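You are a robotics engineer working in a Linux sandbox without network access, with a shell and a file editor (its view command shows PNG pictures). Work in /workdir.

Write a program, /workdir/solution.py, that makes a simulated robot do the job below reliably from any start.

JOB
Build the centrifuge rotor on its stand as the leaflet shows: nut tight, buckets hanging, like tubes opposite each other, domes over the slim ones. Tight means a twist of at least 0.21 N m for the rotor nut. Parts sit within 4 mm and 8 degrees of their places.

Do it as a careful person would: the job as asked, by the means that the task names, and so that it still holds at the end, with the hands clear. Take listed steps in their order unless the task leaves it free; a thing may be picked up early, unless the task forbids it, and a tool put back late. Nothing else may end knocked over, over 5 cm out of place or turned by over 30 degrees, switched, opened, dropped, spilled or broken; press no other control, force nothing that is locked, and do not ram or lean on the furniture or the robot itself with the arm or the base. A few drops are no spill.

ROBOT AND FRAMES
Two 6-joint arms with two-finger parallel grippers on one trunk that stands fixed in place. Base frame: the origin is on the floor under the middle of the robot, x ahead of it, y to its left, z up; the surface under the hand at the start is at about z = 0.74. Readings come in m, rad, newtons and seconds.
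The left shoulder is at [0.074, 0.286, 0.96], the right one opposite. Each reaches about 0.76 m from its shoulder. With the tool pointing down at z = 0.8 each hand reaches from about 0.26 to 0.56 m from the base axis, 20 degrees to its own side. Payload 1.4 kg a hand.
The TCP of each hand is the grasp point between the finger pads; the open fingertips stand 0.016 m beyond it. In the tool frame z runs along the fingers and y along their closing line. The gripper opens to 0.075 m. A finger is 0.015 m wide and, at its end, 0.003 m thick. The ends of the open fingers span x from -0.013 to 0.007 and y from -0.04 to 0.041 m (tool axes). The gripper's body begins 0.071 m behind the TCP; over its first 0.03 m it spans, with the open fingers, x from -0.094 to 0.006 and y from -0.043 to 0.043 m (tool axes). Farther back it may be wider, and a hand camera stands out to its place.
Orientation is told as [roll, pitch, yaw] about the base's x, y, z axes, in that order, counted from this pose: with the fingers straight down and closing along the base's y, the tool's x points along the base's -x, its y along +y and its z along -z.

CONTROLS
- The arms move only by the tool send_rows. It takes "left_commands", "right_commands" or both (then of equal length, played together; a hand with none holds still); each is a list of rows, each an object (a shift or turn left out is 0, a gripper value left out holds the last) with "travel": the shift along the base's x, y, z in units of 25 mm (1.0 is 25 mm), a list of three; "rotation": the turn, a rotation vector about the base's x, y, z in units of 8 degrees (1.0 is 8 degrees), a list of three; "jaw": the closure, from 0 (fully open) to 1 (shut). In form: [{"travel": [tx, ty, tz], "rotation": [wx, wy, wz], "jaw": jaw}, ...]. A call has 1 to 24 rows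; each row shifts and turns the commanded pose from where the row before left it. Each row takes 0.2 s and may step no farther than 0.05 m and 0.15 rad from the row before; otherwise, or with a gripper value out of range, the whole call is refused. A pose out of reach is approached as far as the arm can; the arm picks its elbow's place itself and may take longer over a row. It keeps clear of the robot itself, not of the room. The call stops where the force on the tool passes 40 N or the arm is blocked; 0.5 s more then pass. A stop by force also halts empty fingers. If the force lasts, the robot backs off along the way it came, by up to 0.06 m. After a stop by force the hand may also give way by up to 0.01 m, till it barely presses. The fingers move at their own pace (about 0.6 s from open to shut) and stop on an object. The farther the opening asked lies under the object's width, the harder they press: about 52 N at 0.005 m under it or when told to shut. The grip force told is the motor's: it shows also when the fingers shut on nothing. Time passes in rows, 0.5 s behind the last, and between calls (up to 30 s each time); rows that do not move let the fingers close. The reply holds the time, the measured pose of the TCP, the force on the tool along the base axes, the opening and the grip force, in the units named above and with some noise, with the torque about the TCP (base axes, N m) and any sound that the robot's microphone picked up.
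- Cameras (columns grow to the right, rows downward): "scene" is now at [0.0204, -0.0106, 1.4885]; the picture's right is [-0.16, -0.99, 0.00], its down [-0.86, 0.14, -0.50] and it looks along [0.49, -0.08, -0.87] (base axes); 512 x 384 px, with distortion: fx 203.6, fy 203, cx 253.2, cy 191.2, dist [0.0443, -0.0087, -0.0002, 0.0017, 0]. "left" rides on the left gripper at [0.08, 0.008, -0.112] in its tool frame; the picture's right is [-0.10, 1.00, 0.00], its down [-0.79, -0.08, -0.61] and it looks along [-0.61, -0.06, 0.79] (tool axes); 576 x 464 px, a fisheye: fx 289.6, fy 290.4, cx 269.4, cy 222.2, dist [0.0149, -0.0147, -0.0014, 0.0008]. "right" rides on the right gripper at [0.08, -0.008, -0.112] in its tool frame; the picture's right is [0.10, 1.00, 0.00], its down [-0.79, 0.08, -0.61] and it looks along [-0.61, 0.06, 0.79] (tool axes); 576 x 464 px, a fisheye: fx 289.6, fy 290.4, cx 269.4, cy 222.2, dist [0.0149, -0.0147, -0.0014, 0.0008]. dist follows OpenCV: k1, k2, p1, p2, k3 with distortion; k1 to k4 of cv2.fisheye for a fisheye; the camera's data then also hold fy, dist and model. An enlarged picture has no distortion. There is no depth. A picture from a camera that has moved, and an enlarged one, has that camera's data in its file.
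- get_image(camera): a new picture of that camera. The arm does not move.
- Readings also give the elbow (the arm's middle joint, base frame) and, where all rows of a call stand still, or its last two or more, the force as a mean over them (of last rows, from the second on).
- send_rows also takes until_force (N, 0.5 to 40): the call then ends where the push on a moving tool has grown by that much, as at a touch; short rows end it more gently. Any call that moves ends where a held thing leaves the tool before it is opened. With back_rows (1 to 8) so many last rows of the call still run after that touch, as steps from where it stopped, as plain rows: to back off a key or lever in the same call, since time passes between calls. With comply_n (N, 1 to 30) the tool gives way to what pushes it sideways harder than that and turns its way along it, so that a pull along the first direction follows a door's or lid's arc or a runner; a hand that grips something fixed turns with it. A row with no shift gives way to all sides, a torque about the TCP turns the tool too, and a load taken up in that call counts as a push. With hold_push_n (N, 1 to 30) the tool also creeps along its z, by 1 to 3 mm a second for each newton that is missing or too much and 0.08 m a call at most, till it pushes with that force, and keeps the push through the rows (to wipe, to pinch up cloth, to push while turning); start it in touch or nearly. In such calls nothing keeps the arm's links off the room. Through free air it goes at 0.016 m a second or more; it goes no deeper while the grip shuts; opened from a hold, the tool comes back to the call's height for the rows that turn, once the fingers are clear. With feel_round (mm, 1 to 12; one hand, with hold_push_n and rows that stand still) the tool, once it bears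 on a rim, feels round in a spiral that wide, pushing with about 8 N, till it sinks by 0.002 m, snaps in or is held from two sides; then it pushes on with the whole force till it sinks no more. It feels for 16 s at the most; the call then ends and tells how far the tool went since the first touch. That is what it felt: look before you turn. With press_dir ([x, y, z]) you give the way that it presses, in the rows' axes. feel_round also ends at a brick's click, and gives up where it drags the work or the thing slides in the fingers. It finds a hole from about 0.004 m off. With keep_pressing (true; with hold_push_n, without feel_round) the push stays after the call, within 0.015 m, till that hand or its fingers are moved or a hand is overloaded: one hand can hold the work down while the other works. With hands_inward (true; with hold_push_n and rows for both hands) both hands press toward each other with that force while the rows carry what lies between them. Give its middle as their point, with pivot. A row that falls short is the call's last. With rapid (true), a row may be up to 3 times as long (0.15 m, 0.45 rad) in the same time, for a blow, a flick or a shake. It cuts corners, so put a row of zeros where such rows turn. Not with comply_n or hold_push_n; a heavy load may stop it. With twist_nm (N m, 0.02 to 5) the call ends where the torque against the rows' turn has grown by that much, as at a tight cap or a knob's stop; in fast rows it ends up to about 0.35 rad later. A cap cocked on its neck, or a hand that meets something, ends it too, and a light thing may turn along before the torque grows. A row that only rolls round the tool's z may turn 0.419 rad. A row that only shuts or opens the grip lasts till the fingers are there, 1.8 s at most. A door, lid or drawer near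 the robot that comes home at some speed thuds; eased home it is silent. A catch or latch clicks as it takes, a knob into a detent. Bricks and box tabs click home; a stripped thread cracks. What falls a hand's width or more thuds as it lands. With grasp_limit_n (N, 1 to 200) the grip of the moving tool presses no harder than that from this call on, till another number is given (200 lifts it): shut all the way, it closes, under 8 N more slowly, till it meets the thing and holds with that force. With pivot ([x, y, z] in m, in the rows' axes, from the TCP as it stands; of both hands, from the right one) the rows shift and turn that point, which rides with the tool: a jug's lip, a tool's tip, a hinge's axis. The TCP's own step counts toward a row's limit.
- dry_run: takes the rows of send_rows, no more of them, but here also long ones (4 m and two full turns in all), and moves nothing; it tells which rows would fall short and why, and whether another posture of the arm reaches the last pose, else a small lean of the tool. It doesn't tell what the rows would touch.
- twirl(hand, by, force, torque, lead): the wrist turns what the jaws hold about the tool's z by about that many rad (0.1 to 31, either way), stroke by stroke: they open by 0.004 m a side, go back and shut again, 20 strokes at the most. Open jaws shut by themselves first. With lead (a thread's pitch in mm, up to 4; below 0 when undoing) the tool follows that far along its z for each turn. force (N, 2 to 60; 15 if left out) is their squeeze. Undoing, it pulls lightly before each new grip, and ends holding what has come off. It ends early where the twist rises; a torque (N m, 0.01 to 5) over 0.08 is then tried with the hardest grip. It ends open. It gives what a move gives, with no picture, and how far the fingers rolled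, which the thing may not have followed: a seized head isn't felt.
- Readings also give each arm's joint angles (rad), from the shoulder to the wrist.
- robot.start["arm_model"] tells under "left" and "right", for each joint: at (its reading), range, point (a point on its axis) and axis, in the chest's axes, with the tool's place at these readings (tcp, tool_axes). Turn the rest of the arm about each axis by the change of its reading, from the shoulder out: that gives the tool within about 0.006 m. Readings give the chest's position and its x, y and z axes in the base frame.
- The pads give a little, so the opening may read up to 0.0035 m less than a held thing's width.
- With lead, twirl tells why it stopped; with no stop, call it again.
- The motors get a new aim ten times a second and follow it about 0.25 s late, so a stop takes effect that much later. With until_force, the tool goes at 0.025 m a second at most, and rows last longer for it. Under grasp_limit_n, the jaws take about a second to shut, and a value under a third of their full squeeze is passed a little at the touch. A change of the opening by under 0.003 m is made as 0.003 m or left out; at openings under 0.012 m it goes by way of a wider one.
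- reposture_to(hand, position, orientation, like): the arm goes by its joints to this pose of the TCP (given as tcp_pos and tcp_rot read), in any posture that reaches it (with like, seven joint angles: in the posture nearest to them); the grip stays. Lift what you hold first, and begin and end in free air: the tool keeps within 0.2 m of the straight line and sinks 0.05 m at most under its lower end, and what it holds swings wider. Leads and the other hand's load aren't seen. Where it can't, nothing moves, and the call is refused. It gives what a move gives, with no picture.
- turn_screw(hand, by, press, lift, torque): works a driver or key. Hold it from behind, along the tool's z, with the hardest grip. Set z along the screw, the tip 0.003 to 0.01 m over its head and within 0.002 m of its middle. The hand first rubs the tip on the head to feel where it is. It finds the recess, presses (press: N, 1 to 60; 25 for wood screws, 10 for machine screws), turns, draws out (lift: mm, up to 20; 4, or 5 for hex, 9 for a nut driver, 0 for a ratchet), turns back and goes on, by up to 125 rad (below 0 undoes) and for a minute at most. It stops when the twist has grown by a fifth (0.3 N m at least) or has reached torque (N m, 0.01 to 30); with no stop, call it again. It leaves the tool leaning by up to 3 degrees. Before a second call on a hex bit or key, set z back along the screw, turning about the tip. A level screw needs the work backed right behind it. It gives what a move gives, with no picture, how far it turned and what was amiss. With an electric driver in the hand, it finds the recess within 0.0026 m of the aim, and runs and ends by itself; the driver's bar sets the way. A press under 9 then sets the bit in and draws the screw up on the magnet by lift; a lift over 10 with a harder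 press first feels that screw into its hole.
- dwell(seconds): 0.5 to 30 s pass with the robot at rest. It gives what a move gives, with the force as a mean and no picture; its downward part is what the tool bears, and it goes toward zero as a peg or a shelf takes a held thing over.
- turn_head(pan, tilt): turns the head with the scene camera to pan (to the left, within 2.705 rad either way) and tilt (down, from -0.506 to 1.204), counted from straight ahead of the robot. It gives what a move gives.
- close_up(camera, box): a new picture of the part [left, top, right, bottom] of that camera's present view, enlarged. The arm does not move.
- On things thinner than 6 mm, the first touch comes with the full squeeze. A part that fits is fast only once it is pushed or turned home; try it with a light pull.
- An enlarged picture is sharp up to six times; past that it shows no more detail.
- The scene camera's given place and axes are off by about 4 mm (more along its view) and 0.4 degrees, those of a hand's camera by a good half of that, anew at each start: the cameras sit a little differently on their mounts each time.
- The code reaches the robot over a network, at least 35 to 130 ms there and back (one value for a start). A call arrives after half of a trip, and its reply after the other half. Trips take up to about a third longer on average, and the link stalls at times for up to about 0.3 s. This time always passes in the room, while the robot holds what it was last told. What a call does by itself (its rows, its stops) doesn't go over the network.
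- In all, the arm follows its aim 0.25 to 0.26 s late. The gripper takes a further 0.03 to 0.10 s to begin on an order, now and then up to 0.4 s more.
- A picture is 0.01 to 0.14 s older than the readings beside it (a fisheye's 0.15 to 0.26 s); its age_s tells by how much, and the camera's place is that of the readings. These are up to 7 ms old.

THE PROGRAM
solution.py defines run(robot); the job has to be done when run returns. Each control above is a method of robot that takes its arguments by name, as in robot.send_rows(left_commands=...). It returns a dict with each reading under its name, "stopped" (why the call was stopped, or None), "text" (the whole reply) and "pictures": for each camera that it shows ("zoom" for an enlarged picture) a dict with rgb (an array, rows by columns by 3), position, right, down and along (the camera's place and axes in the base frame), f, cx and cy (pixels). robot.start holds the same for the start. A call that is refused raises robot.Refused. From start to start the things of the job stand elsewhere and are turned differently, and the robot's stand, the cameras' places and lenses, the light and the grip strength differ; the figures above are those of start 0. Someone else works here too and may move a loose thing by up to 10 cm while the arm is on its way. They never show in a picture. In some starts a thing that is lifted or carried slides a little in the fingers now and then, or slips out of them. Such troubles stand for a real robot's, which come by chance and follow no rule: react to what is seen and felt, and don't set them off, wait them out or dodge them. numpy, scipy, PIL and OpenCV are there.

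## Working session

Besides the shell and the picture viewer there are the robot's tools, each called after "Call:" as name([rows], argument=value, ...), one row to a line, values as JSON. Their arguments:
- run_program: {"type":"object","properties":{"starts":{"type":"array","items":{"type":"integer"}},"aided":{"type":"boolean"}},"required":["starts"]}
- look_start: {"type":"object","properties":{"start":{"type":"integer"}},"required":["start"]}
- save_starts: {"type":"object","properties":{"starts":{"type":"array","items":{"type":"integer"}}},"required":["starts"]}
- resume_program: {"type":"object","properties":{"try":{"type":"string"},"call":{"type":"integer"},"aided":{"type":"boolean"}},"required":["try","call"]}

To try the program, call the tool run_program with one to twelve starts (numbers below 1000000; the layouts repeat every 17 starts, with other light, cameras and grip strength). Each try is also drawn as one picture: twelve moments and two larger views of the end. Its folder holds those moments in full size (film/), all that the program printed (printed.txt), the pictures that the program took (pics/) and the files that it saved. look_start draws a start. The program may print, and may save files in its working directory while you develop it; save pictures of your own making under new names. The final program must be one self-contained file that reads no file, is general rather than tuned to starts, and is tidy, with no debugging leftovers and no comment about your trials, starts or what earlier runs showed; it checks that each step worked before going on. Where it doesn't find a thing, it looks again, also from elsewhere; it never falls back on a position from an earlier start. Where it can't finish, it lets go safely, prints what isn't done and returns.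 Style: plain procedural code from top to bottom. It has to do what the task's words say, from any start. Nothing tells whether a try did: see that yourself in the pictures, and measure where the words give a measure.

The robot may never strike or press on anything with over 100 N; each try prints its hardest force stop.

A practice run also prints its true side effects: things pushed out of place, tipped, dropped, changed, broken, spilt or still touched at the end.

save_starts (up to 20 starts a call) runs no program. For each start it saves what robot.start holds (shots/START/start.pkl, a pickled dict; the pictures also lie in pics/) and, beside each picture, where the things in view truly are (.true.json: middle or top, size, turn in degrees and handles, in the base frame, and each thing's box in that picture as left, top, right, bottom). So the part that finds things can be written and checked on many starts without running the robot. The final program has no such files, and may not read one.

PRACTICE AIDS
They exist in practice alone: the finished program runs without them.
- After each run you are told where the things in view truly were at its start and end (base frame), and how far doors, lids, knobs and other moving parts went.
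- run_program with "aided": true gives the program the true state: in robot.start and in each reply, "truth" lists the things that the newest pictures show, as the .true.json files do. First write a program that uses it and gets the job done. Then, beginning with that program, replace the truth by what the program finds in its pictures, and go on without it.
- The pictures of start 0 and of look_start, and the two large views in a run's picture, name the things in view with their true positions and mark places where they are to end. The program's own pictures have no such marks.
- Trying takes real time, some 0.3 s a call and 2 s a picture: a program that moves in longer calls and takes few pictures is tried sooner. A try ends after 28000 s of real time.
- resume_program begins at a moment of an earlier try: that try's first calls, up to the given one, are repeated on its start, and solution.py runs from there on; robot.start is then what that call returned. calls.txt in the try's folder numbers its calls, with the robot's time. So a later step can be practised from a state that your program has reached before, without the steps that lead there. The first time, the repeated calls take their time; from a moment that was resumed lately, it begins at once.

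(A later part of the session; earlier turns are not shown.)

```bash
cd /workdir; cat src/d_motion.py src/e_plan.py
```

```text
# ---------------------------------------------------------------- keeping clear

def columns(skip=()):
    """The rack, the things and the table as upright columns: x, y, radius, top."""
    found = [[*place[:2], 0.038, TABLE + 0.063] for kind, place in world['homes'].values() if kind.endswith('tube')]
    for thing in world['things']:
        if not thing['hand'] and not any(thing is other for other in skip):
            for radius, foot, top in thing['walls']:
                for x, y, z in placed(thing['pose'], np.outer(np.linspace(top, foot, 5 if lying(thing) else 1), UP)):
                    found.append([x, y, radius, z + radius * lying(thing)])
            for box in thing['boxes']:
                corners = placed(thing['pose'], box)
                found.append([*corners.mean(0)[:2], np.linalg.norm((box[1] - box[0])[:2]) / 2, corners[:, 2].max()])
    return np.array(found + [[0, 0, 9, TABLE]])


def hand_points(gap):
    """Points on the underside of the fingers (first array) and of the rest of the hand, in the tool frame."""
    half = gap / MM / 2
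    fingers = [[x, sign * y, z] for z, far, thickness in FINGER for sign in (1, -1)
               for x, y in ((6, half), (6, half + thickness), (min(far - 3, 1.7 * far), half + thickness / 3))]
    body = [[x, y, -68] for x in (-94, -44, 6) for y in (-50, 0, 50)] + [[x, 0, -115] for x in (30, 55)]
    body += [[x, 0, z] for x in (-94, 6) for z in (-120, -170, -210)]
    camera = [[87 + x, y, -121 + z] for x, z in ((16, 0), (0, 16), (-16, 0), (0, -16)) for y in (-20, 0, 20)]
    return np.array(fingers) * MM, np.array(body + camera) * MM


def gaps(points, solids):
    """How far each point lies beside each column and above it."""
    beside = np.hypot(points[..., None, 0] - solids[:, 0], points[..., None, 1] - solids[:, 1]) - solids[:, 2]
    return beside, points[..., None, 2] - solids[:, 3]


def clearance(poses, gap, skip=()):
    """How far the hand stays from other things and the trunk at each pose. The fingers' height is known best."""
    solids = np.vstack([columns(skip), [0, 0, 0.16, 2]])
    least = []
    for points, trust in zip(hand_points(gap), (5, 1)):
        beside, above = gaps(placed(poses, points), solids)
        least.append(np.maximum(beside, trust * above).min((-1, -2)))
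    return np.minimum(*least)


def held_by(side):
    return next((thing for thing in world['things'] if thing['hand'] == side and thing['kind'] != 'fingers'), None)


def lift_needed(side, poses):
    """How much higher each pose must be for the hand and its load to pass well over everything."""
    points, load = np.vstack(hand_points(0.075)), held_by(side)
    if load:
        radii = load['radius'] / MM * np.array([0.2, 0.6, 1])
        rims = [ring(radius, height, 25) for radius in radii for height in (0, load['height'] / MM)]
        points = np.vstack([points, placed(load['pose'], np.vstack(rims)[:, :3])])
    beside, above = gaps(placed(poses, points), columns())
    return np.where(beside < 0.03, OVERHEAD - above, 0).max((-1, -2)).clip(0)


# ---------------------------------------------------------------- moving

def command(side, steps, jaw=None, **options):
    """Sends twists as rows. Returns why the robot stopped, or None."""
    rows = [dict(travel=(step[:3] / 0.025).tolist(), rotation=(step[3:] / (8 * DEG)).tolist()) for step in steps]
    if jaw is not None:
        rows[0]['jaw'] = jaw
    for first in range(0, len(rows), 24):
        note(world['robot'].send_rows(**{side + '_commands': rows[first:first + 24]}, **options))
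        stop = world['reply']['stopped'] or ('out of reach' if 'out of reach' in world['reply']['text'] else None)
        if stop:
            break
    return stop


def follow(side, poses, pace=0.03, jaw=None, rest=3, **options):
    """Moves the tool through true poses in straight legs of at most pace metres a row, and lets it come to rest."""
    readings = [world['reading'][side]] + [reading_for(side, pose) for pose in poses]
    steps = []
    for start, goal in zip(readings, readings[1:]):
        leg = twist_between(start, goal)
        count = int(max(np.linalg.norm(leg[:3]) / pace, np.linalg.norm(leg[3:]) / 0.14)) + 1
        steps += [leg / count] * count
    return command(side, steps + [np.zeros(6)] * rest, jaw, **options)


def miss(side, goal):
    """How far the tool is from a pose, counting a degree as 1.5 mm."""
    error = twist_between(tool_now(side), goal)
    return np.linalg.norm(np.r_[error[:3], error[3:] * 1.5 * MM / DEG])


def settle(side, goal, within=1 * MM, tries=4, pace=0.02):
    """Moves straight to a pose and works off what the soft joints leave over."""
    for _ in range(tries):
        if miss(side, goal) < within or follow(side, [goal], pace):
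            break
    return miss(side, goal) < 3 * within


def rise(side, goal):
    """Goes straight up to a pose; a load first takes up some of the way."""
    for _ in range(3):
        if goal[2, 3] - tool_now(side)[2, 3] < 6 * MM or follow(side, [goal]):
            break
    return goal[2, 3] - tool_now(side)[2, 3] < 12 * MM


def way_between(side, start, goal):
    """Poses from start to goal by the shortest turn, or wrist joint by wrist joint where that leaves more room."""
    leg = twist_between(start, goal)
    shares = np.linspace(0, 1, int(max(np.linalg.norm(leg[:2]) / 0.033, np.linalg.norm(leg[3:]) / 0.11)) + 3)
    shares -= 0.08 * np.sin(2 * np.pi * shares)
    direct = np.array([nudged(start, leg * share) for share in shares])
    plane = turned(outward(side, start[:3, 3] + leg[:3] / 2))
    first, last = Rotation.from_matrix(plane.T @ direct[[0, -1], :3, :3] @ FINGERS_DOWN).as_euler('YXZ')
    axes = plane @ Rotation.from_euler('YXZ', first + np.outer(shares, last - first)).as_matrix() @ FINGERS_DOWN
    return max(direct, frame(direct[:, :3, 3], axes), key=lambda poses: min(posture(side, poses)[2].min().round(2), 0.1))


def travel(side, goal, gap=None):
    """Goes up, over everything that is in the way, and to the goal or as far above it as clears its neighbours.

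    Empty fingers open to the gap on the way.
    """
    poses = way_between(side, tool_now(side), goal)
    needed = poses[:, 2, 3] + lift_needed(side, poses)
    heights = [min(needed[:k + 2].max(), needed[max(k - 1, 0):].max()) for k in range(len(poses))]
    path = [raised(pose, height - pose[2, 3]) for pose, height in zip(poses, heights)]
    jaw = None if gap is None or held_by(side) else jaw_for(gap)
    return rise(side, path[0]) and not follow(side, path[1:], 0.048, jaw)


def jaw_for(gap):
    return float(np.clip(1 - gap / 0.075, 0, 1))


def open_to(side, gap):
    command(side, [np.zeros(6)], jaw_for(gap))


def shut(side, force):
    command(side, [np.zeros(6)], 1.0, grasp_limit_n=force)


def park(side):
    pose = frame([0.26, 0.45 * SIGN[side], 1.02], tool_axes(0.15, 0))
    if miss(side, pose) > 0.04:
        travel(side, pose, 0.075)


def take_turn(side):
    """Sends the other arm out of the way."""
    park('left' if side == 'right' else 'right')


# ---------------------------------------------------------------- choosing a grip

# Per part: its width at the grip and the fingertips' height over its foot (mm), and the squeeze (N).
GRIPS = {'yoke': (42, 19.5, 200), 'nut': (31, 4.5, 30), 'bucket': (50, 77.5, 40), 'dome': (51, 38, 20),
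         'yellow adapter': (42.8, 81, 30), 'blue adapter': (42.8, 81, 30), 'slim tube': (21.6, 103, 20), 'wide tube': (34.6, 103, 20)}
TILTS = np.arange(8, 62, 4) * DEG
HEADINGS = np.arange(-150, 151, 5) * DEG


def make_seat(kind, support, over, offset, entry, release=1, turn=0):
    """Where a part belongs, in mm: upright, at an offset from a point on the axis of its support.

    The part first meets the support at the entry's height over the seat, and is let go at the release's.
    """
    return dict(kind=kind, support=support, over=over, offset=np.array(offset, float), entry=entry, release=release, turn=turn,
                period=SHAPES[kind]['period'], lean=np.eye(3))


def seat_pose(seat):
    yaw = yaw_of(seat['support']['pose']) + seat['turn']
    return frame(point_on(seat['support'], seat['over']) + turned(yaw) @ seat['offset'] * MM, turned(yaw))


def table_seat(kind, pose):
    """A seat in which a loose part rests with this pose, on the table or in the rack."""
    stand, = of_kind('stand')
    offset = (pose[:3, 3] - point_on(stand, 0)) @ turned(yaw_of(stand['pose'])) / MM
    entry = 60 if kind.endswith('tube') and pose[2, 2] > 0.5 else 4
    return dict(make_seat(kind, stand, 0, offset, entry, release=0), period=0, lean=pose[:3, :3])


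def gap_for(kind):
    return (GRIPS[kind][0] + 15) * MM


def grip_pose(kind, foot, tilt, heading):
    """The fingers' pose round a part that stands upright on this foot point."""
    axes = tool_axes(tilt, heading)
    tip = foot + np.multiply.outer(GRIPS[kind][1] * MM + 5 * MM * np.sin(tilt), UP)
    return frame(tip - axes @ [1 * MM, 0, 16 * MM], axes)


def all_grips(kind, foot):
    return grip_pose(kind, foot, *(grid.ravel() for grid in np.meshgrid(TILTS, HEADINGS, indexing='ij')))


def room_at(side, kind, poses, lift, skip):
    """For each pose: 1 where the hand has ample reach and room, from there up to the lift; 0 at the limit."""
    middle = poses[:, :3, 3].mean(0)
    usual = frame(middle, tool_axes(0.6, outward(side, middle)))
    offset = twist_between(usual, reading_for(side, usual))
    readings = frame(poses[:, :3, 3] + offset[:3], rotation(offset[3:]) @ poses[:, :3, :3])
    room = np.minimum(posture(side, readings)[2], posture(side, raised(readings, lift))[2]) / 0.3
    some = room > -0.3
    room[some] = np.minimum(room[some], clearance(poses[some], gap_for(kind), skip) / 0.015)
    return np.minimum(room, 1)


def grip_room(side, kind, foot, lift, skip):
    """The room for each tilt and heading round an upright part."""
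    return room_at(side, kind, all_grips(kind, foot), lift, skip).reshape(len(TILTS), -1)


def grip_scores(side, kind, foot, lift, skip):
    """The room, less a little for an unusual tilt or heading."""
    return grip_room(side, kind, foot, lift, skip) - 0.08 * (HEADINGS - outward(side, foot)) ** 2 - 0.25 * abs(TILTS[:, None] - 0.4)


def view_blocked(side, thing):
    """For each tilt and heading: whether other things hide a thing's top from the hand that comes down on it."""
    eyes = (raised(all_grips(thing['kind'], thing['pose'][:3, 3]), 0.02) @ world['mount'][side])[:, None, :3, 3]
    top = point_on(thing, 1000 * thing['height'])
    beside, above = gaps(top + (eyes - top) * np.linspace(0.2, 1, 6)[:, None], columns([thing]))
    return (np.maximum(beside, above) < 4 * MM).any((1, 2)).reshape(len(TILTS), -1)


def take_scores(side, thing):
    foot, near = thing['pose'][:3, 3], columns([thing])
    near = near[np.linalg.norm(near[:, :2] - foot[:2], axis=1) - near[:, 2] < thing['radius'] + 0.04]
    lift = max(near[:, 3].max() + 0.015 - foot[2], 0.04)
    return grip_scores(side, thing['kind'], foot, lift, [thing]) - 0.35 * view_blocked(side, thing)


def plan_grip(side, thing, seat):
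    """The tilt and the headings for taking a thing and for setting it into its seat that leave the most room."""
    goal, take = seat_pose(seat), take_scores(side, thing)
    put = grip_scores(side, thing['kind'], goal[:3, 3] + (seat['release'] + 1) * MM * UP, (seat['entry'] + 15) * MM, [thing])
    turn = HEADINGS - HEADINGS[:, None]
    score = np.minimum(take[:, :, None], put[:, None]) + 0.2 * (take[:, :, None] + put[:, None]) - 9 * (abs(turn) > 2.8)
    if seat['period']:
        score -= 9 * (abs(wrapped(turn - yaw_of(goal) + yaw_of(thing['pose']), seat['period'])) > 2.6 * DEG)
    tilt, first, second = np.unravel_index(score.argmax(), score.shape)
    grip = grip_pose(thing['kind'], np.zeros(3), TILTS[tilt], HEADINGS[first])
    return dict(side=side, thing=thing, seat=seat, score=score.max(), grip=grip, put=HEADINGS[second])


def room_beside_rotor(places):
    """How far places on the table lie from where the yoke's arms and the buckets will be."""
    ends = placed(of_kind('stand')[0]['pose'], np.array(QUARTERS)[:, :, 0] * 0.072)
    return np.linalg.norm(places[..., None, :2] - ends[:, :2], axis=-1).min(-1) - 0.044


def free_spots(thing):
    """Spots on the table, between places where parts have stood, and the room round each; the handiest first."""
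    homes = np.array([[*place[:2], TABLE] for _, place in world['homes'].values()])
    spots = np.vstack([(share * homes + (1 - share) * homes[:, None]).reshape(-1, 3) for share in (0, 0.2, 0.35, 0.5)])
    room = np.minimum(gaps(spots, columns([thing])[:-1])[0].min(1), room_beside_rotor(spots) - 0.015)
    effort = 0.05 * np.linalg.norm(spots - point_on(thing, 0), axis=1) + (spots[:, 0] - 0.5).clip(0)
    order = np.argsort(effort - np.minimum(room, 0.07))
    best = order[np.sort(np.unique(spots[order, :2] // 0.05, axis=0, return_index=True)[1])[:16]]
    return spots[best], room[best]


def empty_holes(kind):
    """The places in the rack where tubes of this kind have stood and none stands now."""
    tubes = [thing for thing in of_kind(kind) if not lying(thing)]
    return np.array([place for other, place in world['homes'].values() if other == kind
                     and all(np.linalg.norm(point_on(tube, 0) - place) > 0.02 for tube in tubes)]).reshape(-1, 3)


def side_grips(kind):
    """Grips from above on a lying part, in the axes of its resting pose: at its top or further down, the hand either way round."""
    slants = np.arange(42, 139, 8) * DEG
    top = grip_pose(kind, np.array([6 * MM, 0, 0]), slants[slants < (np.pi / 2 if kind == 'bucket' else np.pi)], 0)
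    below = grip_pose(kind, np.array([6 * MM, 0, -0.55 * SHAPES[kind]['height']]), slants, 0)
    grips = top if kind == 'dome' else np.concatenate([top, below])
    return np.concatenate([grips, grips @ frame([0, 0, 0], turned(np.pi))])


def plan_recovery(side, thing):
    """A plan to stand a lying part up, or else to lay it down elsewhere in a direction that allows this."""
    kind, grips, now = thing['kind'], side_grips(thing['kind']), resting_pose(thing)
    yaws, (spots, room) = turned(np.arange(24) * 15 * DEG), free_spots(thing)
    feet = empty_holes(kind) if kind.endswith('tube') else spots[room > min(thing['radius'] + 0.025, room.max() - MM)]
    upright = frame(feet[:, None], yaws).reshape(-1, 4, 4)
    spots = spots[room > min(thing['height'] / 2 + 0.015, room.max() - MM)] + thing['radius'] * UP
    level = frame(spots[:, None], yaws @ ON_ITS_SIDE).reshape(-1, 4, 4) @ frame(-thing['height'] / 2 * UP)
    take, stand, lay = (np.array([room_at(side, kind, poses @ grip, 0.07, [thing]) for grip in grips]) for poses in (now[None], upright, level))
    stand[(grips[:, 2, 2] > -0.35) | (grips[:, 2, 3] < thing['height'] / 2)] = -9
    afterward = np.minimum(lay, stand.max(1, keepdims=True)).max(0)
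    goals, put = np.concatenate([upright, level]), np.hstack([stand, np.minimum(lay, afterward)])
    least = np.minimum(np.minimum(take, put), np.repeat([1, 0.4], [len(upright), len(level)]))
    ease = 0.01 * (goals[:, :3, :3] * now[:3, :3]).sum((1, 2)) - 0.1 * np.linalg.norm(goals[:, :3, 3] - now[:3, 3], axis=1)
    grip, goal = np.unravel_index((least + 0.1 * (take + put) + ease).argmax(), least.shape)
    return dict(side=side, thing=thing, seat=table_seat(kind, goals[goal]), score=least[grip, goal], grip=grips[grip], put=heading_of(grips[grip]))


def sides_near(thing):
    return sorted(SIGN, key=lambda side: distance_from(side, thing['pose']))


def plan_move(planner, thing, *seat):
    """A plan for the nearer arm, or for the other one if that has more room."""
    near, far = sides_near(thing)
    plan = planner(near, thing, *seat)
    return plan if plan['score'] > 0.3 else max(plan, planner(far, thing, *seat), key=lambda plan: plan['score'])


def urgency(plan):
    """Far seats and far parts come first, so that the hand need not pass over the near ones."""
    far = 3 * distance_from(plan['side'], seat_pose(plan['seat'])) + distance_from(plan['side'], plan['thing']['pose'])
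    return min(plan['score'], 0.8) + 0.1 * plan['score'] + far
```

```bash
cd /workdir; cat src/f_steps.py src/z_run.py
```

```text
# ---------------------------------------------------------------- finding the parts

# Where a hand goes to look over the table: x, y to its own side, z, tilt, heading to its own side.
LOOKOUTS = [(0.31, 0.28, 1.04, 0.25, 0), (0.33, 0.12, 1.02, 0.3, -0.5), (0.40, 0.27, 1.04, 0.6, 0),
            (0.28, 0.27, 0.99, 0.05, 0), (0.33, 0.44, 1.03, 0.3, -0.3), (0.40, 0.15, 1.03, 0.5, 0.4)]


class Unfinished(Exception):
    """The job cannot be taken further."""


def review(side):
    """Looks over the table: drops the loose things that are not where they were, and adds those that are new."""
    picture = look(side)
    eye = viewpoint(picture)[1][:3, 3]
    near = [thing for thing in world['things'] if loose(thing) and np.linalg.norm(point_on(thing, 50) - eye) < 0.45]
    doubtful = [thing for thing, edges in in_view(picture, near) if missed(thing) and len(edges) > 0.4 * len(thing['edges'])]
    for thing in doubtful:
        look_at(side, thing, (6, 0.2, 0.1, 3))
        if missed(thing):
            forget(thing)
    picture = look(side) if doubtful else picture
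    spots = [(kind, spot) for kind in TOPPLING if world['surveyed'] and lacking(kind) for spot in colour_spots(picture, kind)]
    for kind, spot in spots:
        if lacking(kind) and gaps(spot, columns()[:-1])[0].min() > 0:
            identify(look(side, spot, 0.12), kind, ways_to_rest(kind, eye, spot), (10, 0.5, 1, 12))
    discover(look(side) if spots else picture)
    for thing in [thing for thing in world['things'] if seen(thing) and loose(thing) and not lying(thing)]:
        world['homes'][thing['slot'].start] = thing['kind'], point_on(thing, 0)
        if thing['period'] and not thing['keyed'] and np.linalg.norm(point_on(thing, 70) - eye) < 0.55:
            enlarged = look(side, point_on(thing, 70), 0.08)
            if seen(thing):
                find_turn(enlarged, thing)
                fit(enlarged, [thing])


def ready(kind):
    return [thing for thing in of_kind(kind) if thing['keyed'] or not thing['period'] or lying(thing)]


def search(kinds, sides):
    """Looks from one place after another till all things of these kinds are known."""
    for x, y, z, tilt, heading in LOOKOUTS:
        for side in sides:
            if all(len(ready(kind)) == COUNTS[kind] for kind in kinds):
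                return
            take_turn(side)
            travel(side, frame([x, y * SIGN[side], z], tool_axes(tilt, heading * SIGN[side])), 0.075)
            review(side)


def find_stand(sides):
    search(['stand'], sides)
    if not ready('stand'):
        raise Unfinished('the stand was not found')
    return ready('stand')[0]


# ---------------------------------------------------------------- taking a part

def holds(side, kind):
    return -9 < opening(side) / MM - GRIPS[kind][0] < 2


def close_in(side, thing, grip, heights):
    """Brings the open fingers down round a thing, looking at it from each height (mm). False if it is not there."""
    def goal(height):
        return raised(resting_pose(thing) @ grip, height * MM) @ np.linalg.inv(world['fingers'][side]['pose'])

    for height in heights:
        if not settle(side, goal(height), 5 * MM, tries=1):
            return False
        look_at(side, thing, (4, 0.5, 0.5, 2))
        if missed(thing):
            return False
    return settle(side, goal(0), 1.2 * MM)


def grasp(side, thing):
    """Shuts the fingers on a thing and tracks it in the hand from here on."""
    shut(side, GRIPS[thing['kind']][2])
    if not holds(side, thing['kind']):
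        open_to(side, gap_for(thing['kind']))
        return False
    set_pose(thing, np.linalg.inv(tool_now(side)) @ thing['pose'], (1.5, 1.5, 1.5, 2 * thing['keyed']), side)
    thing['mounted'] = False
    return True


def back_off(side, height=0.04):
    follow(side, [raised(tool_now(side), height)], 0.02)


def take(plan):
    side, thing, grip, gap = plan['side'], plan['thing'], plan['grip'], gap_for(plan['thing']['kind'])
    depth = thing['radius'] / MM + 6 if lying(thing) else thing['height'] / MM - GRIPS[thing['kind']][1]
    least = min(clearance(resting_pose(thing) @ grip, gap, [thing]) - 5 * MM, 3 * MM)
    take_turn(side)
    arrived = travel(side, raised(resting_pose(thing) @ grip, (depth + 45) * MM), gap)
    review(side)
    if not (arrived and known(thing) and known(plan['seat']['support']) and clearance(resting_pose(thing) @ grip, gap, [thing]) > least):
        return False
    if close_in(side, thing, grip, (depth + 12, 2)):
        plan['home'] = table_seat(thing['kind'], resting_pose(thing))
        if grasp(side, thing):
            world['carrying'] = plan
            return True
    back_off(side, (depth + 40) * MM)
    forget(thing)
    return False


# ---------------------------------------------------------------- setting a part in

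def carry_pose(plan, height):
    """The tool's pose that has the held part as it is to sit, but this high (mm) over its seat."""
    seat, goal, back = plan['seat'], seat_pose(plan['seat']), np.linalg.inv(plan['thing']['pose'])
    yaw = plan['put'] - heading_of(back)
    if seat['period']:
        yaw -= wrapped(yaw - yaw_of(goal), seat['period'])
    return frame(goal[:3, 3] + height * MM * UP, seat['lean'] @ turned(yaw)) @ back


def off_seat(thing, seat, height=0):
    """How far a part is from its seat: sideways at this height over its foot and upward (mm), and its lean (degrees)."""
    foot, goal, axis = point_on(thing, 0), seat_pose(seat)[:3, 3], seat['lean'][:, 2]
    lean = np.arccos(min((point_on(thing, 1000) - foot) @ axis, 1))
    return np.linalg.norm((point_on(thing, height) - goal - height * MM * axis)[:2]) / MM, (foot - goal)[2] / MM, lean / DEG


def look_at_joint(plan):
    """Looks at the held part and its support together. False if one of them is not where it should be."""
    side, thing, seat = plan['side'], plan['thing'], plan['seat']
    doubt(thing, (0.7, 0.7, 1, thing['keyed']))
    top, low = point_on(thing, 1000 * thing['height']), seat_pose(seat)[:3, 3] + (seat['entry'] - 30) * MM * UP
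    picture = look(side, (top + low) / 2, max(np.linalg.norm(top - low) / 2 + 0.025, 0.075, 1.15 * thing['radius']))
    look_again(picture, thing, (5, 6, 6, 4 * thing['keyed']))
    look_again(picture, seat['support'], (4, 1, 1, 2))
    if thing['pins'] and seen(thing):
        find_turn(picture, thing, slack=0)
        fit(picture, [thing])
    return seen(thing) and not missed(seat['support'])


def line_up(plan):
    """Brings the held part to just over the mouth of its seat."""
    side, thing, seat = plan['side'], plan['thing'], plan['seat']

    def there(height, tolerance):
        sideways, up, lean = off_seat(thing, seat)
        return sideways < tolerance and lean < 1.5 * tolerance and -3 < up - height < 5

    first = max(off_seat(thing, seat)[1] - seat['entry'] - 10, 16)
    for step, (height, tolerance) in enumerate(((first, 3), (8, 0.9), (5, 1), (5, 1.4), (5, 1.8), (5, 2.2))):
        for _ in range(4):
            if there(seat['entry'] + height, tolerance) or follow(side, [carry_pose(plan, seat['entry'] + height)], 0.02):
                break
        if not holds(side, thing['kind']):
            return False
        if look_at_joint(plan) and step and there(seat['entry'] + height, tolerance + 0.3):
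            return True
    return False


def wiggle(side, twist):
    """Circles and twists a little, so that a part that bears on a rim slides off it into the hole."""
    angles = np.arange(17) * np.pi / 4
    radii = 5 * MM * np.sin(angles / 4).clip(0) ** 0.7
    path = np.c_[radii * np.cos(angles), radii * np.sin(angles), np.zeros((17, 3)), twist * np.sin(angles / 2)]
    return command(side, list(np.diff(path, axis=0)) + [np.zeros(6)] * 3)


def lower(plan):
    """Lowers the held part into its seat; past the mouth the seat guides it. False if something holds it up."""
    side, thing, seat = plan['side'], plan['thing'], plan['seat']
    behind, wiggled_at = 0, np.inf
    while (height := off_seat(thing, seat)[1]) > seat['release'] + 1.5:
        step = min(height - seat['release'], 8 if height > seat['entry'] - 10 or height < 14 else min(height - 12, 24))
        guided = height < seat['entry'] and off_seat(thing, seat)[0] < 2
        if follow(side, [raised(tool_now(side), -step * MM) if guided else carry_pose(plan, height - step)], 0.008):
            return False
        behind = max(behind + 0.75 * step - height + off_seat(thing, seat)[1], 0)
        if behind > 7:
            if wiggled_at - height < 4 or wiggle(side, 7 * DEG * thing['keyed']):
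                return height < seat['release'] + 3
            behind, wiggled_at = 2, height
    return True


def sits(thing, seat):
    sideways, up, lean = off_seat(thing, seat, 700 * thing['height'])
    return not missed(thing) and sideways < 4 and abs(up) < 3.5 and lean < 6


def let_go(side, thing, seat):
    """Opens the fingers, draws back and sees whether the part then sits in its seat."""
    yaw = yaw_of(seat['lean'].T @ (tool_now(side) @ thing['pose'])[:3, :3])
    open_to(side, gap_for(thing['kind']))
    set_pose(thing, frame(seat_pose(seat)[:3, 3], seat['lean'] @ turned(yaw)), (1.5, 2, 1.5, 2))
    for height in (0.04, 0.03):
        back_off(side, height)
        look_at(side, thing, (5, 8, 8, 4))
        if sits(thing, seat):
            return True
    return False


def put_back(plan):
    """Sets the held part down where it was taken from."""
    plan = dict(plan, seat=plan['home'], put=heading_of(plan['grip']))
    travel(plan['side'], carry_pose(plan, plan['seat']['entry'] + 25))
    line_up(plan)
    lower(plan)
    if not let_go(plan['side'], plan['thing'], plan['seat']):
        forget(plan['thing'])


def set_in(plan):
    """Carries the held part to its seat. False if it was lost on the way, did not go in or does not sit there."""
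    side, thing, seat = plan['side'], plan['thing'], plan['seat']
    for _ in range(4):
        arrived = travel(side, carry_pose(plan, seat['entry'] + 25))
        if arrived and holds(side, thing['kind']) and line_up(plan) and lower(plan):
            look_at_joint(plan)
            if holds(side, thing['kind']) and off_seat(thing, seat)[1] < seat['release'] + 3.5:
                return let_go(side, thing, seat)
        if not holds(side, thing['kind']):
            forget(thing)
            return False
        if missed(seat['support']) and loose(seat['support']):
            forget(seat['support'])
            review(side)
            seat['support'] = find_stand([side])
    put_back(plan)
    return False


def find_top(thing):
    """Looks at one end of a lying part to tell its top from its foot. Returns the part as found, if it is still there."""
    side, pose, middle = sides_near(thing)[0], resting_pose(thing), point_on(thing, 500 * thing['height'])
    slant = wrapped(np.arctan2(*pose[1::-1, 2]) - outward(side, middle), np.pi)
    near_end = middle - turned(outward(side, middle) + slant)[:, 0] * thing['height'] / 2
    take_turn(side)
    travel(side, frame(near_end + 0.08 * UP, tool_axes(0.4, outward(side, middle) + 0.7 * slant)), 0.075)
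    picture = look(side, middle, 0.085)
    if thing['match'] is None:
        return thing
    forget(thing)
    reverse = resting_pose(thing) @ frame(thing['height'] * UP, np.diag([1, -1, -1]))
    return identify(picture, thing['kind'], [resting_pose(thing), reverse], (4, 0.5, 1.5, 4))


def recover(thing):
    """Stands a lying part up, or else turns it or moves a neighbour aside so that this can be done next."""
    thing = find_top(thing)
    if not thing:
        return
    plan = plan_move(plan_recovery, thing)
    distance, neighbour = min(((np.linalg.norm(point_on(other, 0) - point_on(thing, 50)), other) for other in movable()),
                              key=lambda pair: pair[0], default=(np.inf, None))
    if plan['score'] < 0.1 and distance < 0.14:
        plan = plan_aside(neighbour)
    if plan['score'] < -0.15:
        raise Unfinished(f"a {thing['kind']} has fallen where no hand can take it")
    if take(plan):
        set_in(plan)


def filled(seat):
    return any(np.linalg.norm(thing['pose'][:3, 3] - seat_pose(seat)[:3, 3]) < 0.03 for thing in of_kind(seat['kind'], True))


def fill(seats, sides):
    """Puts a part of the right kind into each of the seats."""
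    for _ in range(len(seats) + 10):
        empty = [seat for seat in seats if not filled(seat)]
        if not empty:
            return
        search({seat['kind'] for seat in empty}, sides)
        if not known(empty[0]['support']):
            empty[0]['support'] = find_stand(sides)
        moves = [(thing, seat) for seat in empty for thing in ready(seat['kind']) if loose(thing)]
        if not moves:
            raise Unfinished(f"a {empty[0]['kind']} was not found")
        plans = [plan_move(plan_grip, thing, seat) for thing, seat in moves if not lying(thing)]
        if not plans:
            recover(moves[0][0])
        elif take(plan := max(plans, key=urgency)):
            plan['thing']['mounted'] = set_in(plan)
    if not all(map(filled, seats)):
        raise Unfinished(f"a {seats[0]['kind']} could not be put into its place")


# ---------------------------------------------------------------- making room

def movable():
    return [thing for thing in world['things'] if loose(thing) and not lying(thing) and thing['kind'].endswith(('adapter', 'dome', 'bucket'))]


def plan_aside(thing):
    spots = free_spots(thing)[0]
    spot = spots[np.argmax(np.linalg.norm(spots - point_on(thing, 0), axis=1) > 0.05)]
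    return plan_move(plan_grip, thing, table_seat(thing['kind'], frame(spot)))


def make_room():
    """Moves the loose parts aside that stand where the rotor will reach."""
    for _ in range(4):
        find_stand(['left', 'right'])
        close = [thing for thing in movable() if room_beside_rotor(point_on(thing, 0)) < thing['radius'] + 6 * MM]
        if not close:
            return
        if take(plan := plan_aside(close[0])):
            set_in(plan)


# ---------------------------------------------------------------- the nut

def plan_strokes(nut):
    """The arm and tilt that allow the longest strokes about the nut, and the headings of a clockwise stroke."""
    options = []
    for side in SIGN:
        room = grip_room(side, 'nut', point_on(nut, 0), 0.01, [nut] + of_kind('yoke') + of_kind('stand'))
        for tilt, row in zip(TILTS, room):
            for run in np.split(np.arange(len(row)), np.flatnonzero(np.diff(row > 0.4)) + 1):
                if row[run[0]] > 0.4:
                    headings = HEADINGS[run[max(len(run) - 27, 0) // 2:][:27]]
                    options.append((np.ptp(headings) - 2 * abs(tilt - 0.45), side, tilt, headings))
    if not options:
        raise Unfinished('no hand can turn the nut')
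    _, side, tilt, headings = max(options, key=lambda option: option[0])
    return side, tilt, np.linspace(headings[-1], headings[0], int(np.ptp(headings) / 0.13) + 2)


def grip_nut(side, nut, tilt, headings, force):
    """Swings the open fingers back round the nut to the start of a stroke and shuts them."""
    foot = point_on(of_kind('yoke')[0], 30)
    foot[2] = max(point_on(nut, 1)[2], foot[2] + 3 * MM)
    poses = grip_pose('nut', foot, tilt, headings) @ np.linalg.inv(world['fingers'][side]['pose'])
    follow(side, poses[np.argmin([miss(side, pose) for pose in poses])::-1])
    if not settle(side, poses[0], 1.8 * MM, tries=3):
        return False
    shut(side, force)
    return holds(side, 'nut')


def about_stud(side, angles):
    """The tool's present pose turned clockwise about the stud by each angle, and a little lower."""
    axis = point_on(of_kind('yoke')[0], 30)
    return frame(axis - np.outer(angles, UP) * 0.4 * MM, turned(-angles)) @ frame(-axis) @ tool_now(side)


def tighten(side, sweep):
    """Turns on in small steps till the torque has risen enough. Returns the torque."""
    torques = [0]
    for pose in about_stud(side, np.arange(3 * DEG, sweep, 3 * DEG)):
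        if follow(side, [pose], rest=4):
            break
        torques.append(world['reply'][side + '_torque'][2])
        if min(torques[-2:]) > TIGHT or torques[-1] > TIGHT + 0.12:
            break
    return torques[-1]


def screw_down(nut):
    """Runs the nut down stroke by stroke, and tightens it once it lies on the hub."""
    yoke, = of_kind('yoke')
    side, tilt, headings = plan_strokes(nut)
    middle = headings[len(headings) // 2]
    take_turn(side)
    travel(side, raised(grip_pose('nut', point_on(nut, 0), tilt, middle), 0.05), gap_for('nut'))
    if not close_in(side, nut, grip_pose('nut', np.zeros(3), tilt, middle), (25, 6)):
        raise Unfinished('the nut is not on its stud')
    stopped, torque = False, 0
    for _ in range(int(60 / np.ptp(headings))):
        last = stopped and (point_on(nut, 0) - point_on(yoke, 30))[2] < 1.5 * MM
        if grip_nut(side, nut, tilt, headings, 200 if last else 20):
            if last:
                torque = tighten(side, np.ptp(headings))
            else:
                stopped = follow(side, about_stud(side, headings[0] - headings[1:]), rest=0, twist_nm=0.25 if stopped else 0.14)
        open_to(side, 0.042)
        doubt(nut, (0.3, 0.5, 0.5, 0))
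        doubt(yoke, (0.2, 0.1, 0.1, 0.3))
        look(side, point_on(nut, 5), 0.06)
        if torque > TIGHT:
            back_off(side)
            print(f'The nut is tightened with {torque:.2f} N m.')
            return
    raise Unfinished('the nut does not get tight')


# ---------------------------------------------------------------- the job

def begin(robot):
    start = robot.start
    world.update(robot=robot, things=[], homes={}, surveyed=False, carrying=None, reading={}, bias={side: np.zeros(3) for side in SIGN},
                 errors=np.zeros(2 * ARM_SIZE), cov=block_diag(*map(arm_covariance, SIGN)))
    note(start)
    world['lens'] = {side: dict(start['pictures'][side], rgb=None, size=np.array(start['pictures'][side]['rgb'].shape[1::-1])) for side in SIGN}
    world['looked from'] = {side: world['reading'][side] for side in SIGN}
    world['mount'] = {side: np.linalg.inv(world['reading'][side]) @ camera_pose(start['pictures'][side]) for side in SIGN}
    world['fingers'] = {side: add_thing('fingers', np.eye(4), (2, 2, 0.2, 0.2), side) for side in SIGN}


def survey():
    search([kind for kind in COUNTS if kind not in ('stand', 'yoke', 'bucket')], ['right'])
    search(['stand', 'yoke', 'bucket'], ['left'])
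    world['surveyed'] = True


def mount_yoke():
    make_room()
    fill([make_seat('yoke', find_stand(['left', 'right']), 85, [0, 0, 0], entry=44)], ['left', 'right'])
    of_kind('stand')[0]['mounted'] = True


def fasten_nut():
    fill([make_seat('nut', of_kind('yoke')[0], 37, [0, 0, 0], entry=7, release=0)], ['right', 'left'])
    screw_down(of_kind('nut')[0])


def hang_buckets():
    make_room()
    fill([make_seat('bucket', of_kind('yoke')[0], 12, [75, 0, -67.3], entry=73, turn=k * np.pi / 2) for k in range(4)], ['left', 'right'])


def insert_adapters():
    """Like adapters go into opposite buckets; the pair that is harder to reach gets no domes later."""
    middle = of_kind('yoke')[0]['pose'][:2, 3]
    buckets = sorted(of_kind('bucket'), key=lambda bucket: np.arctan2(*(bucket['pose'][:2, 3] - middle)))
    farthest = np.argmax([distance_from('right', bucket['pose']) for bucket in buckets])
    kinds = ['blue adapter', 'yellow adapter']
    fill([make_seat(kinds[(k - farthest) % 2], bucket, 88, [0, 0, -82.7], entry=83, release=4)
          for k, bucket in enumerate(buckets)], ['right', 'left'])


def insert_tubes():
    fill([make_seat(kind, adapter, 95, [0, 0, -88.9], entry=89)
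          for kind, holder in (('wide tube', 'blue adapter'), ('slim tube', 'yellow adapter')) for adapter in of_kind(holder)], ['right', 'left'])


def put_on_domes():
    buckets = [min(of_kind('bucket'), key=lambda bucket: np.linalg.norm(bucket['pose'][:3, 3] - tube['pose'][:3, 3]))
               for tube in of_kind('slim tube')]
    fill([make_seat('dome', bucket, 88, [0, 0, -10], entry=10) for bucket in buckets], ['right', 'left'])


STEPS = [(survey, 'finding the parts'), (mount_yoke, 'the yoke'), (fasten_nut, 'the nut'), (hang_buckets, 'the buckets'),
         (insert_adapters, 'the adapters'), (insert_tubes, 'the tubes'), (put_on_domes, 'the domes')]


def clear_hands():
    """Puts back what a hand still holds, and moves both hands away from the work."""
    for side in SIGN:
        if held_by(side):
            put_back(world['carrying'])
        elif opening(side) < 0.07:
            open_to(side, opening(side) + 0.012)
    for side in SIGN:
        park(side)


def run(robot):
    begin(robot)
    for number, (step, _) in enumerate(STEPS):
        try:
            step()
        except (Unfinished, robot.Refused) as trouble:
            print(f'Stopped: {trouble}. Not done:', ', '.join(name for _, name in STEPS[number:]) + '.')
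            break
    else:
        print('The rotor is built.')
    clear_hands()
```

```bash
cd /workdir; cat tools/hook.py; cat tools/wrap_all.py; cat tools/wrap_drop.py; cat tools/ev.py tools/lg.py; ls runs | tail -15
```

```text
"""dev wrapper: logs, overlays, checkpoints"""
from dev import *
import os
cv2.setNumThreads(1)
D=dict(n=0,looks=0,truth=None,verbose=True)
class Spy:
    def __init__(s,robot): s.r=robot; s.start=robot.start; s.Refused=robot.Refused
    def __getattr__(s,name):
        f=getattr(s.r,name)
        def g(**k):
            r=f(**k); D['n']+=1
            if r.get('truth') is not None and r.get('pictures'): D['truth']=r['truth']
            if name=='send_rows':
                h='left' if 'left_commands' in k else 'right'; rows=k[h+'_commands']; M.note(r)
                pickle.dump((D['n'],h,k,{a:b for a,b in r.items() if a not in('pictures','truth')},(M.held_by(h) or {}).get('kind')),open('moves.pkl','ab'))
                tr=np.sum([q['travel'] for q in rows],0)*25; ro=np.sum([q['rotation'] for q in rows],0)*8
                log('  c%d t%.0f %s n%d d%s r%s -> %s F%s T%s w%.1f %s %s'%(D['n'],r['t'],h[0],len(rows),f1(tr),f1(ro),f1(M.tool_now(h)[:3,3]*1e3),f1(r[h+'_contact_force']),f2(r[h+'_torque']),r[h+'_grip_width']*1e3,r['stopped'] or '',' '.join(l for l in r['text'].split('\n') if not(l.startswith(('t:','left_','right_','chest','head')) or 'joints allow' in l))))
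            return r
        return g
def f1(v): return '['+' '.join('%.1f'%x for x in v)+']'
def f2(v): return '['+' '.join('%.2f'%x for x in v)+']'
def log(s):
    with open('log.txt','a') as f: f.write(s+'\n')
def truth_of(t):
    P=M.point_on(t,500*t['height']); c=[q for q in D['truth'] or [] if NAMES.get(q['name'])==t['kind']]
    if not c: return None
    return min(c,key=lambda q:np.linalg.norm(np.array(q['centre'])-P))
def state(t):
    q=truth_of(t); s='%s%d:%s'%(t['kind'][:2],t['slot'].start//6-9,'-' if t['match'] is None else int(t['match']*100))
    return s,q
def install(robot,resume=None):
    spy=Spy(robot)
    if resume:
        M.world.update(pickle.load(open(resume,'rb'))); M.world['robot']=spy; D['n']=M.world['calls']; M.note(robot.start if 'left_tcp_pos' in robot.start else M.world['reply']); [t.update(M.SHAPES[t['kind']]) for t in M.world['things']]
    else: M.begin(spy)
    if resume: upgrade(os.path.dirname(resume))
    look=M.look
    def spied(side,*a,**k):
        os.makedirs('lk',exist_ok=True); st=pickle.dumps({k:v for k,v in M.world.items() if k not in('robot','reply')}|{'reply':{k:v for k,v in M.world['reply'].items() if k!='pictures'}})
        t0=time.time(); T0=M.tool_now(side); pic=look(side,*a,**k); pickle.dump((st,side,{k:v for k,v in pic.items() if k not in('smooth','gx','gy','free','fields','side','reading')},D['truth']),open('lk/%d.pkl'%D['n'],'wb'))
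        T=M.viewpoint(pic)[0]
        vis=[t for t in M.world['things'] if t['match'] is not None and t['hand'] in(None,side)]
        log('L%d %s f%d corr%s %s'%(D['n'],side[0],pic['f'],f1(M.twist_between(T0,T)*np.r_[[1e3]*3,[57.3]*3]),' '.join(state(t)[0] for t in vis)))
        h=M.held_by(side)
        if h:
            q=truth_of(h); P=T@h['pose']
            log('     held %s at %s lean%s yaw%.1f inhand%s %s'%(h['kind'],f1(M.point_on(h,500*h['height'])*1e3),f1(P[:2,2]*57.3),np.degrees(M.yaw_of(P)),f1(np.r_[M.placed(h['pose'],np.array([[0,0,h['height']]]))[0]*1e3,np.degrees(np.arctan2(-h['pose'][0,2],-h['pose'][2,2])),h['pose'][1,2]*57.3]),q and (q['centre'],q['yaw'],q['tilt'])))
        os.makedirs('ov',exist_ok=True); cv2.imwrite('ov/%04d.jpg'%D['n'],overlay(pic),[1,88])
        return pic
    M.look=spied
    for name in ('take','set_in'):
        def wrap(f,name):
            def g(plan):
                checkpoint(); log('== %s c%d %s %s score%.2f tilt%d take%d put%d'%(name,D['n'],plan['side'],plan['thing']['kind'],plan['score'],np.degrees(np.arccos(-plan['grip'][2,2])),M.heading_of(plan['grip'])*57.3,plan['put']*57.3)+(' LYING' if M.lying(plan['thing']) else '')+' seat %s axis %s'%(f1(M.seat_pose(plan['seat'])[:3,3]*1e3),f1(plan['seat']['lean'][:,2])))
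                M.world['plan']=plan; r=f(plan); log('== %s -> %s'%(name,r))
                if name=='set_in': log('   OFF %s %s match %s'%(plan['thing']['kind'],f1(M.off_seat(plan['thing'],plan['seat'],700*plan['thing']['height'])),plan['thing']['match'])); compare([plan['thing'],plan['seat']['support']])
                return r
            return g
        setattr(M,name,wrap(getattr(M,name),name))
def checkpoint():
    os.makedirs('ck',exist_ok=True); M.world['calls']=D['n']
    pickle.dump({k:v for k,v in M.world.items() if k!='robot'},open('ck/%d.pkl'%D['n'],'wb'))
def compare(things=None):
    for t in things or M.world['things'][2:]:
        q=truth_of(t); P=M.point_on(t,500*t['height'])
        log('   %-14s est %s lean%s yaw %.1f | %s'%(t['kind'],f1(P*1e3),f1(t['pose'][:2,2]*57.3),np.degrees(M.yaw_of(t['pose'])),q and (q['centre'],q['yaw'],q['tilt'],q['foot_top_z'])))
import sys; sys.path.insert(0,'/workdir/tools')
from hook import *
import resource,traceback
def run(robot):
    install(robot)
    try:
        for step,_ in M.STEPS:
            checkpoint(); log('#### '+step.__name__); step()
        print('DONE')
    except Exception as e:
        log(traceback.format_exc()); print('FAIL',step.__name__,repr(e))
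    checkpoint(); M.clear_hands(); compare(); log('rss %d cpu %.0f'%(resource.getrusage(0).ru_maxrss/1024,time.process_time()))
import sys; sys.path.insert(0,'/workdir/tools')
from hook import *
import resource,traceback
CHANCE={'yoke':.15,'nut':.3,'bucket':.2,'adapter':.3,'tube':.35,'dome':.5}
def run(robot):
    install(robot)
    rng=np.random.default_rng(int(abs(robot.start['left_tcp_pos'][0])*1e4)+1)
    travel,command=M.travel,M.command; S=dict(arm=False,done=set())
    def my_travel(side,goal,gap=None):
        h=M.held_by(side); p=M.world['carrying']; key=p and id(p['seat'])
        if h and p['seat']['offset'][2]!=0 or h and h['kind'] in('yoke','nut'):
            if key not in S['done'] and p['seat']['support']['kind']!='stand' or key not in S['done'] and h['kind']=='yoke':
                S['done'].add(key); S.setdefault('keep',[]).append(p['seat']); S['arm']=rng.random()<CHANCE[h['kind'].split()[-1]]
        r=travel(side,goal,gap); S['arm']=False; return r
    def my_command(side,steps,jaw=None,**o):
        if S['arm'] and np.linalg.norm(np.sum(steps,0)[:2])>.03:
            S['arm']=False; k=int(rng.integers(0,max(1,int((len(steps)-3)*.6)))); h=M.held_by(side)
            rows=[dict(travel=(s[:3]/.025).tolist(),rotation=(s[3:]/(8*M.DEG)).tolist()) for s in steps][:24]
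            rows[k]['jaw']=M.jaw_for(M.gap_for(h['kind'])); log('== DROP %s row %d of %d'%(h['kind'],k,len(steps)))
            M.note(M.world['robot'].send_rows(**{side+'_commands':rows})); return M.world['reply']['stopped']
        return command(side,steps,jaw,**o)
    M.travel,M.command=my_travel,my_command
    M.screw_down=lambda nut:None
    for step,_ in M.STEPS:
        checkpoint(); log('#### '+step.__name__)
        try: step()
        except Exception as e:
            log(traceback.format_exc()); print('FAIL',step.__name__,repr(e))
            if step in (M.survey,M.mount_yoke): break
    checkpoint(); M.clear_hands(); compare(); log('rss %d cpu %.0f'%(resource.getrusage(0).ru_maxrss/1024,time.process_time()))
import sys,re,glob
for run in sys.argv[1:]:
    print('-----',run); last=None; out=[]
    L=open('/workdir/runs/%s/log.txt'%run).read().split('\n'); c=0; after=False
    for l in L:
        m=re.match(r'(?:  c|L)(\d+)',l)
        if m: c=m.group(1)
        if l.startswith('== DROP'): out.append('\n  DROP %s@%s'%(l[8:].split(' row')[0],c)); after=True
        elif l.startswith('####'): after=False
        elif l.startswith('main.Unf') or 'Error' in l: out.append('\n  !!'+l[-50:])
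        m=re.match(r'== take c(\d+) (\w)\w+ (.*?) score(\S+) tilt(\d+) take(\S+) put\S+( LYING)? seat \[(.*?)\] axis \[(.*?)\]',l)
        if m and after: out.append(' %s%s:%s@%s'%(''.join(w[0] for w in m.group(3).split()),m.group(2).upper(),('L%s>%s,s%s'%(m.group(5),'up' if m.group(9).endswith('1.0') else 'lay',m.group(4)) if m.group(7) else ''),m.group(1)))
        if after and l.startswith('== take -> False'): out.append('!t')
        if after and l.startswith('== set_in -> False'): out.append('!s')
    print(''.join(out))
import sys,re
run,a,b=sys.argv[1],int(sys.argv[2]),int(sys.argv[3]); c=0; w=int(sys.argv[4]) if len(sys.argv)>4 else 190
for l in open('/workdir/runs/%s/log.txt'%run):
    m=re.match(r'(?:  c|L)(\d+)',l)
    if m: c=int(m.group(1))
    if a<=c<=b: print(re.sub(r' t\d+ | stops so far.*| T\[.*?\]',' ',l.rstrip())[:w])
022_start4
022_start7
022_start8
023_start40
023_start43
024_start4
025_start4
026_start0
026_start11
026_start13
026_start2
026_start3
026_start5
026_start6
026_start9
```

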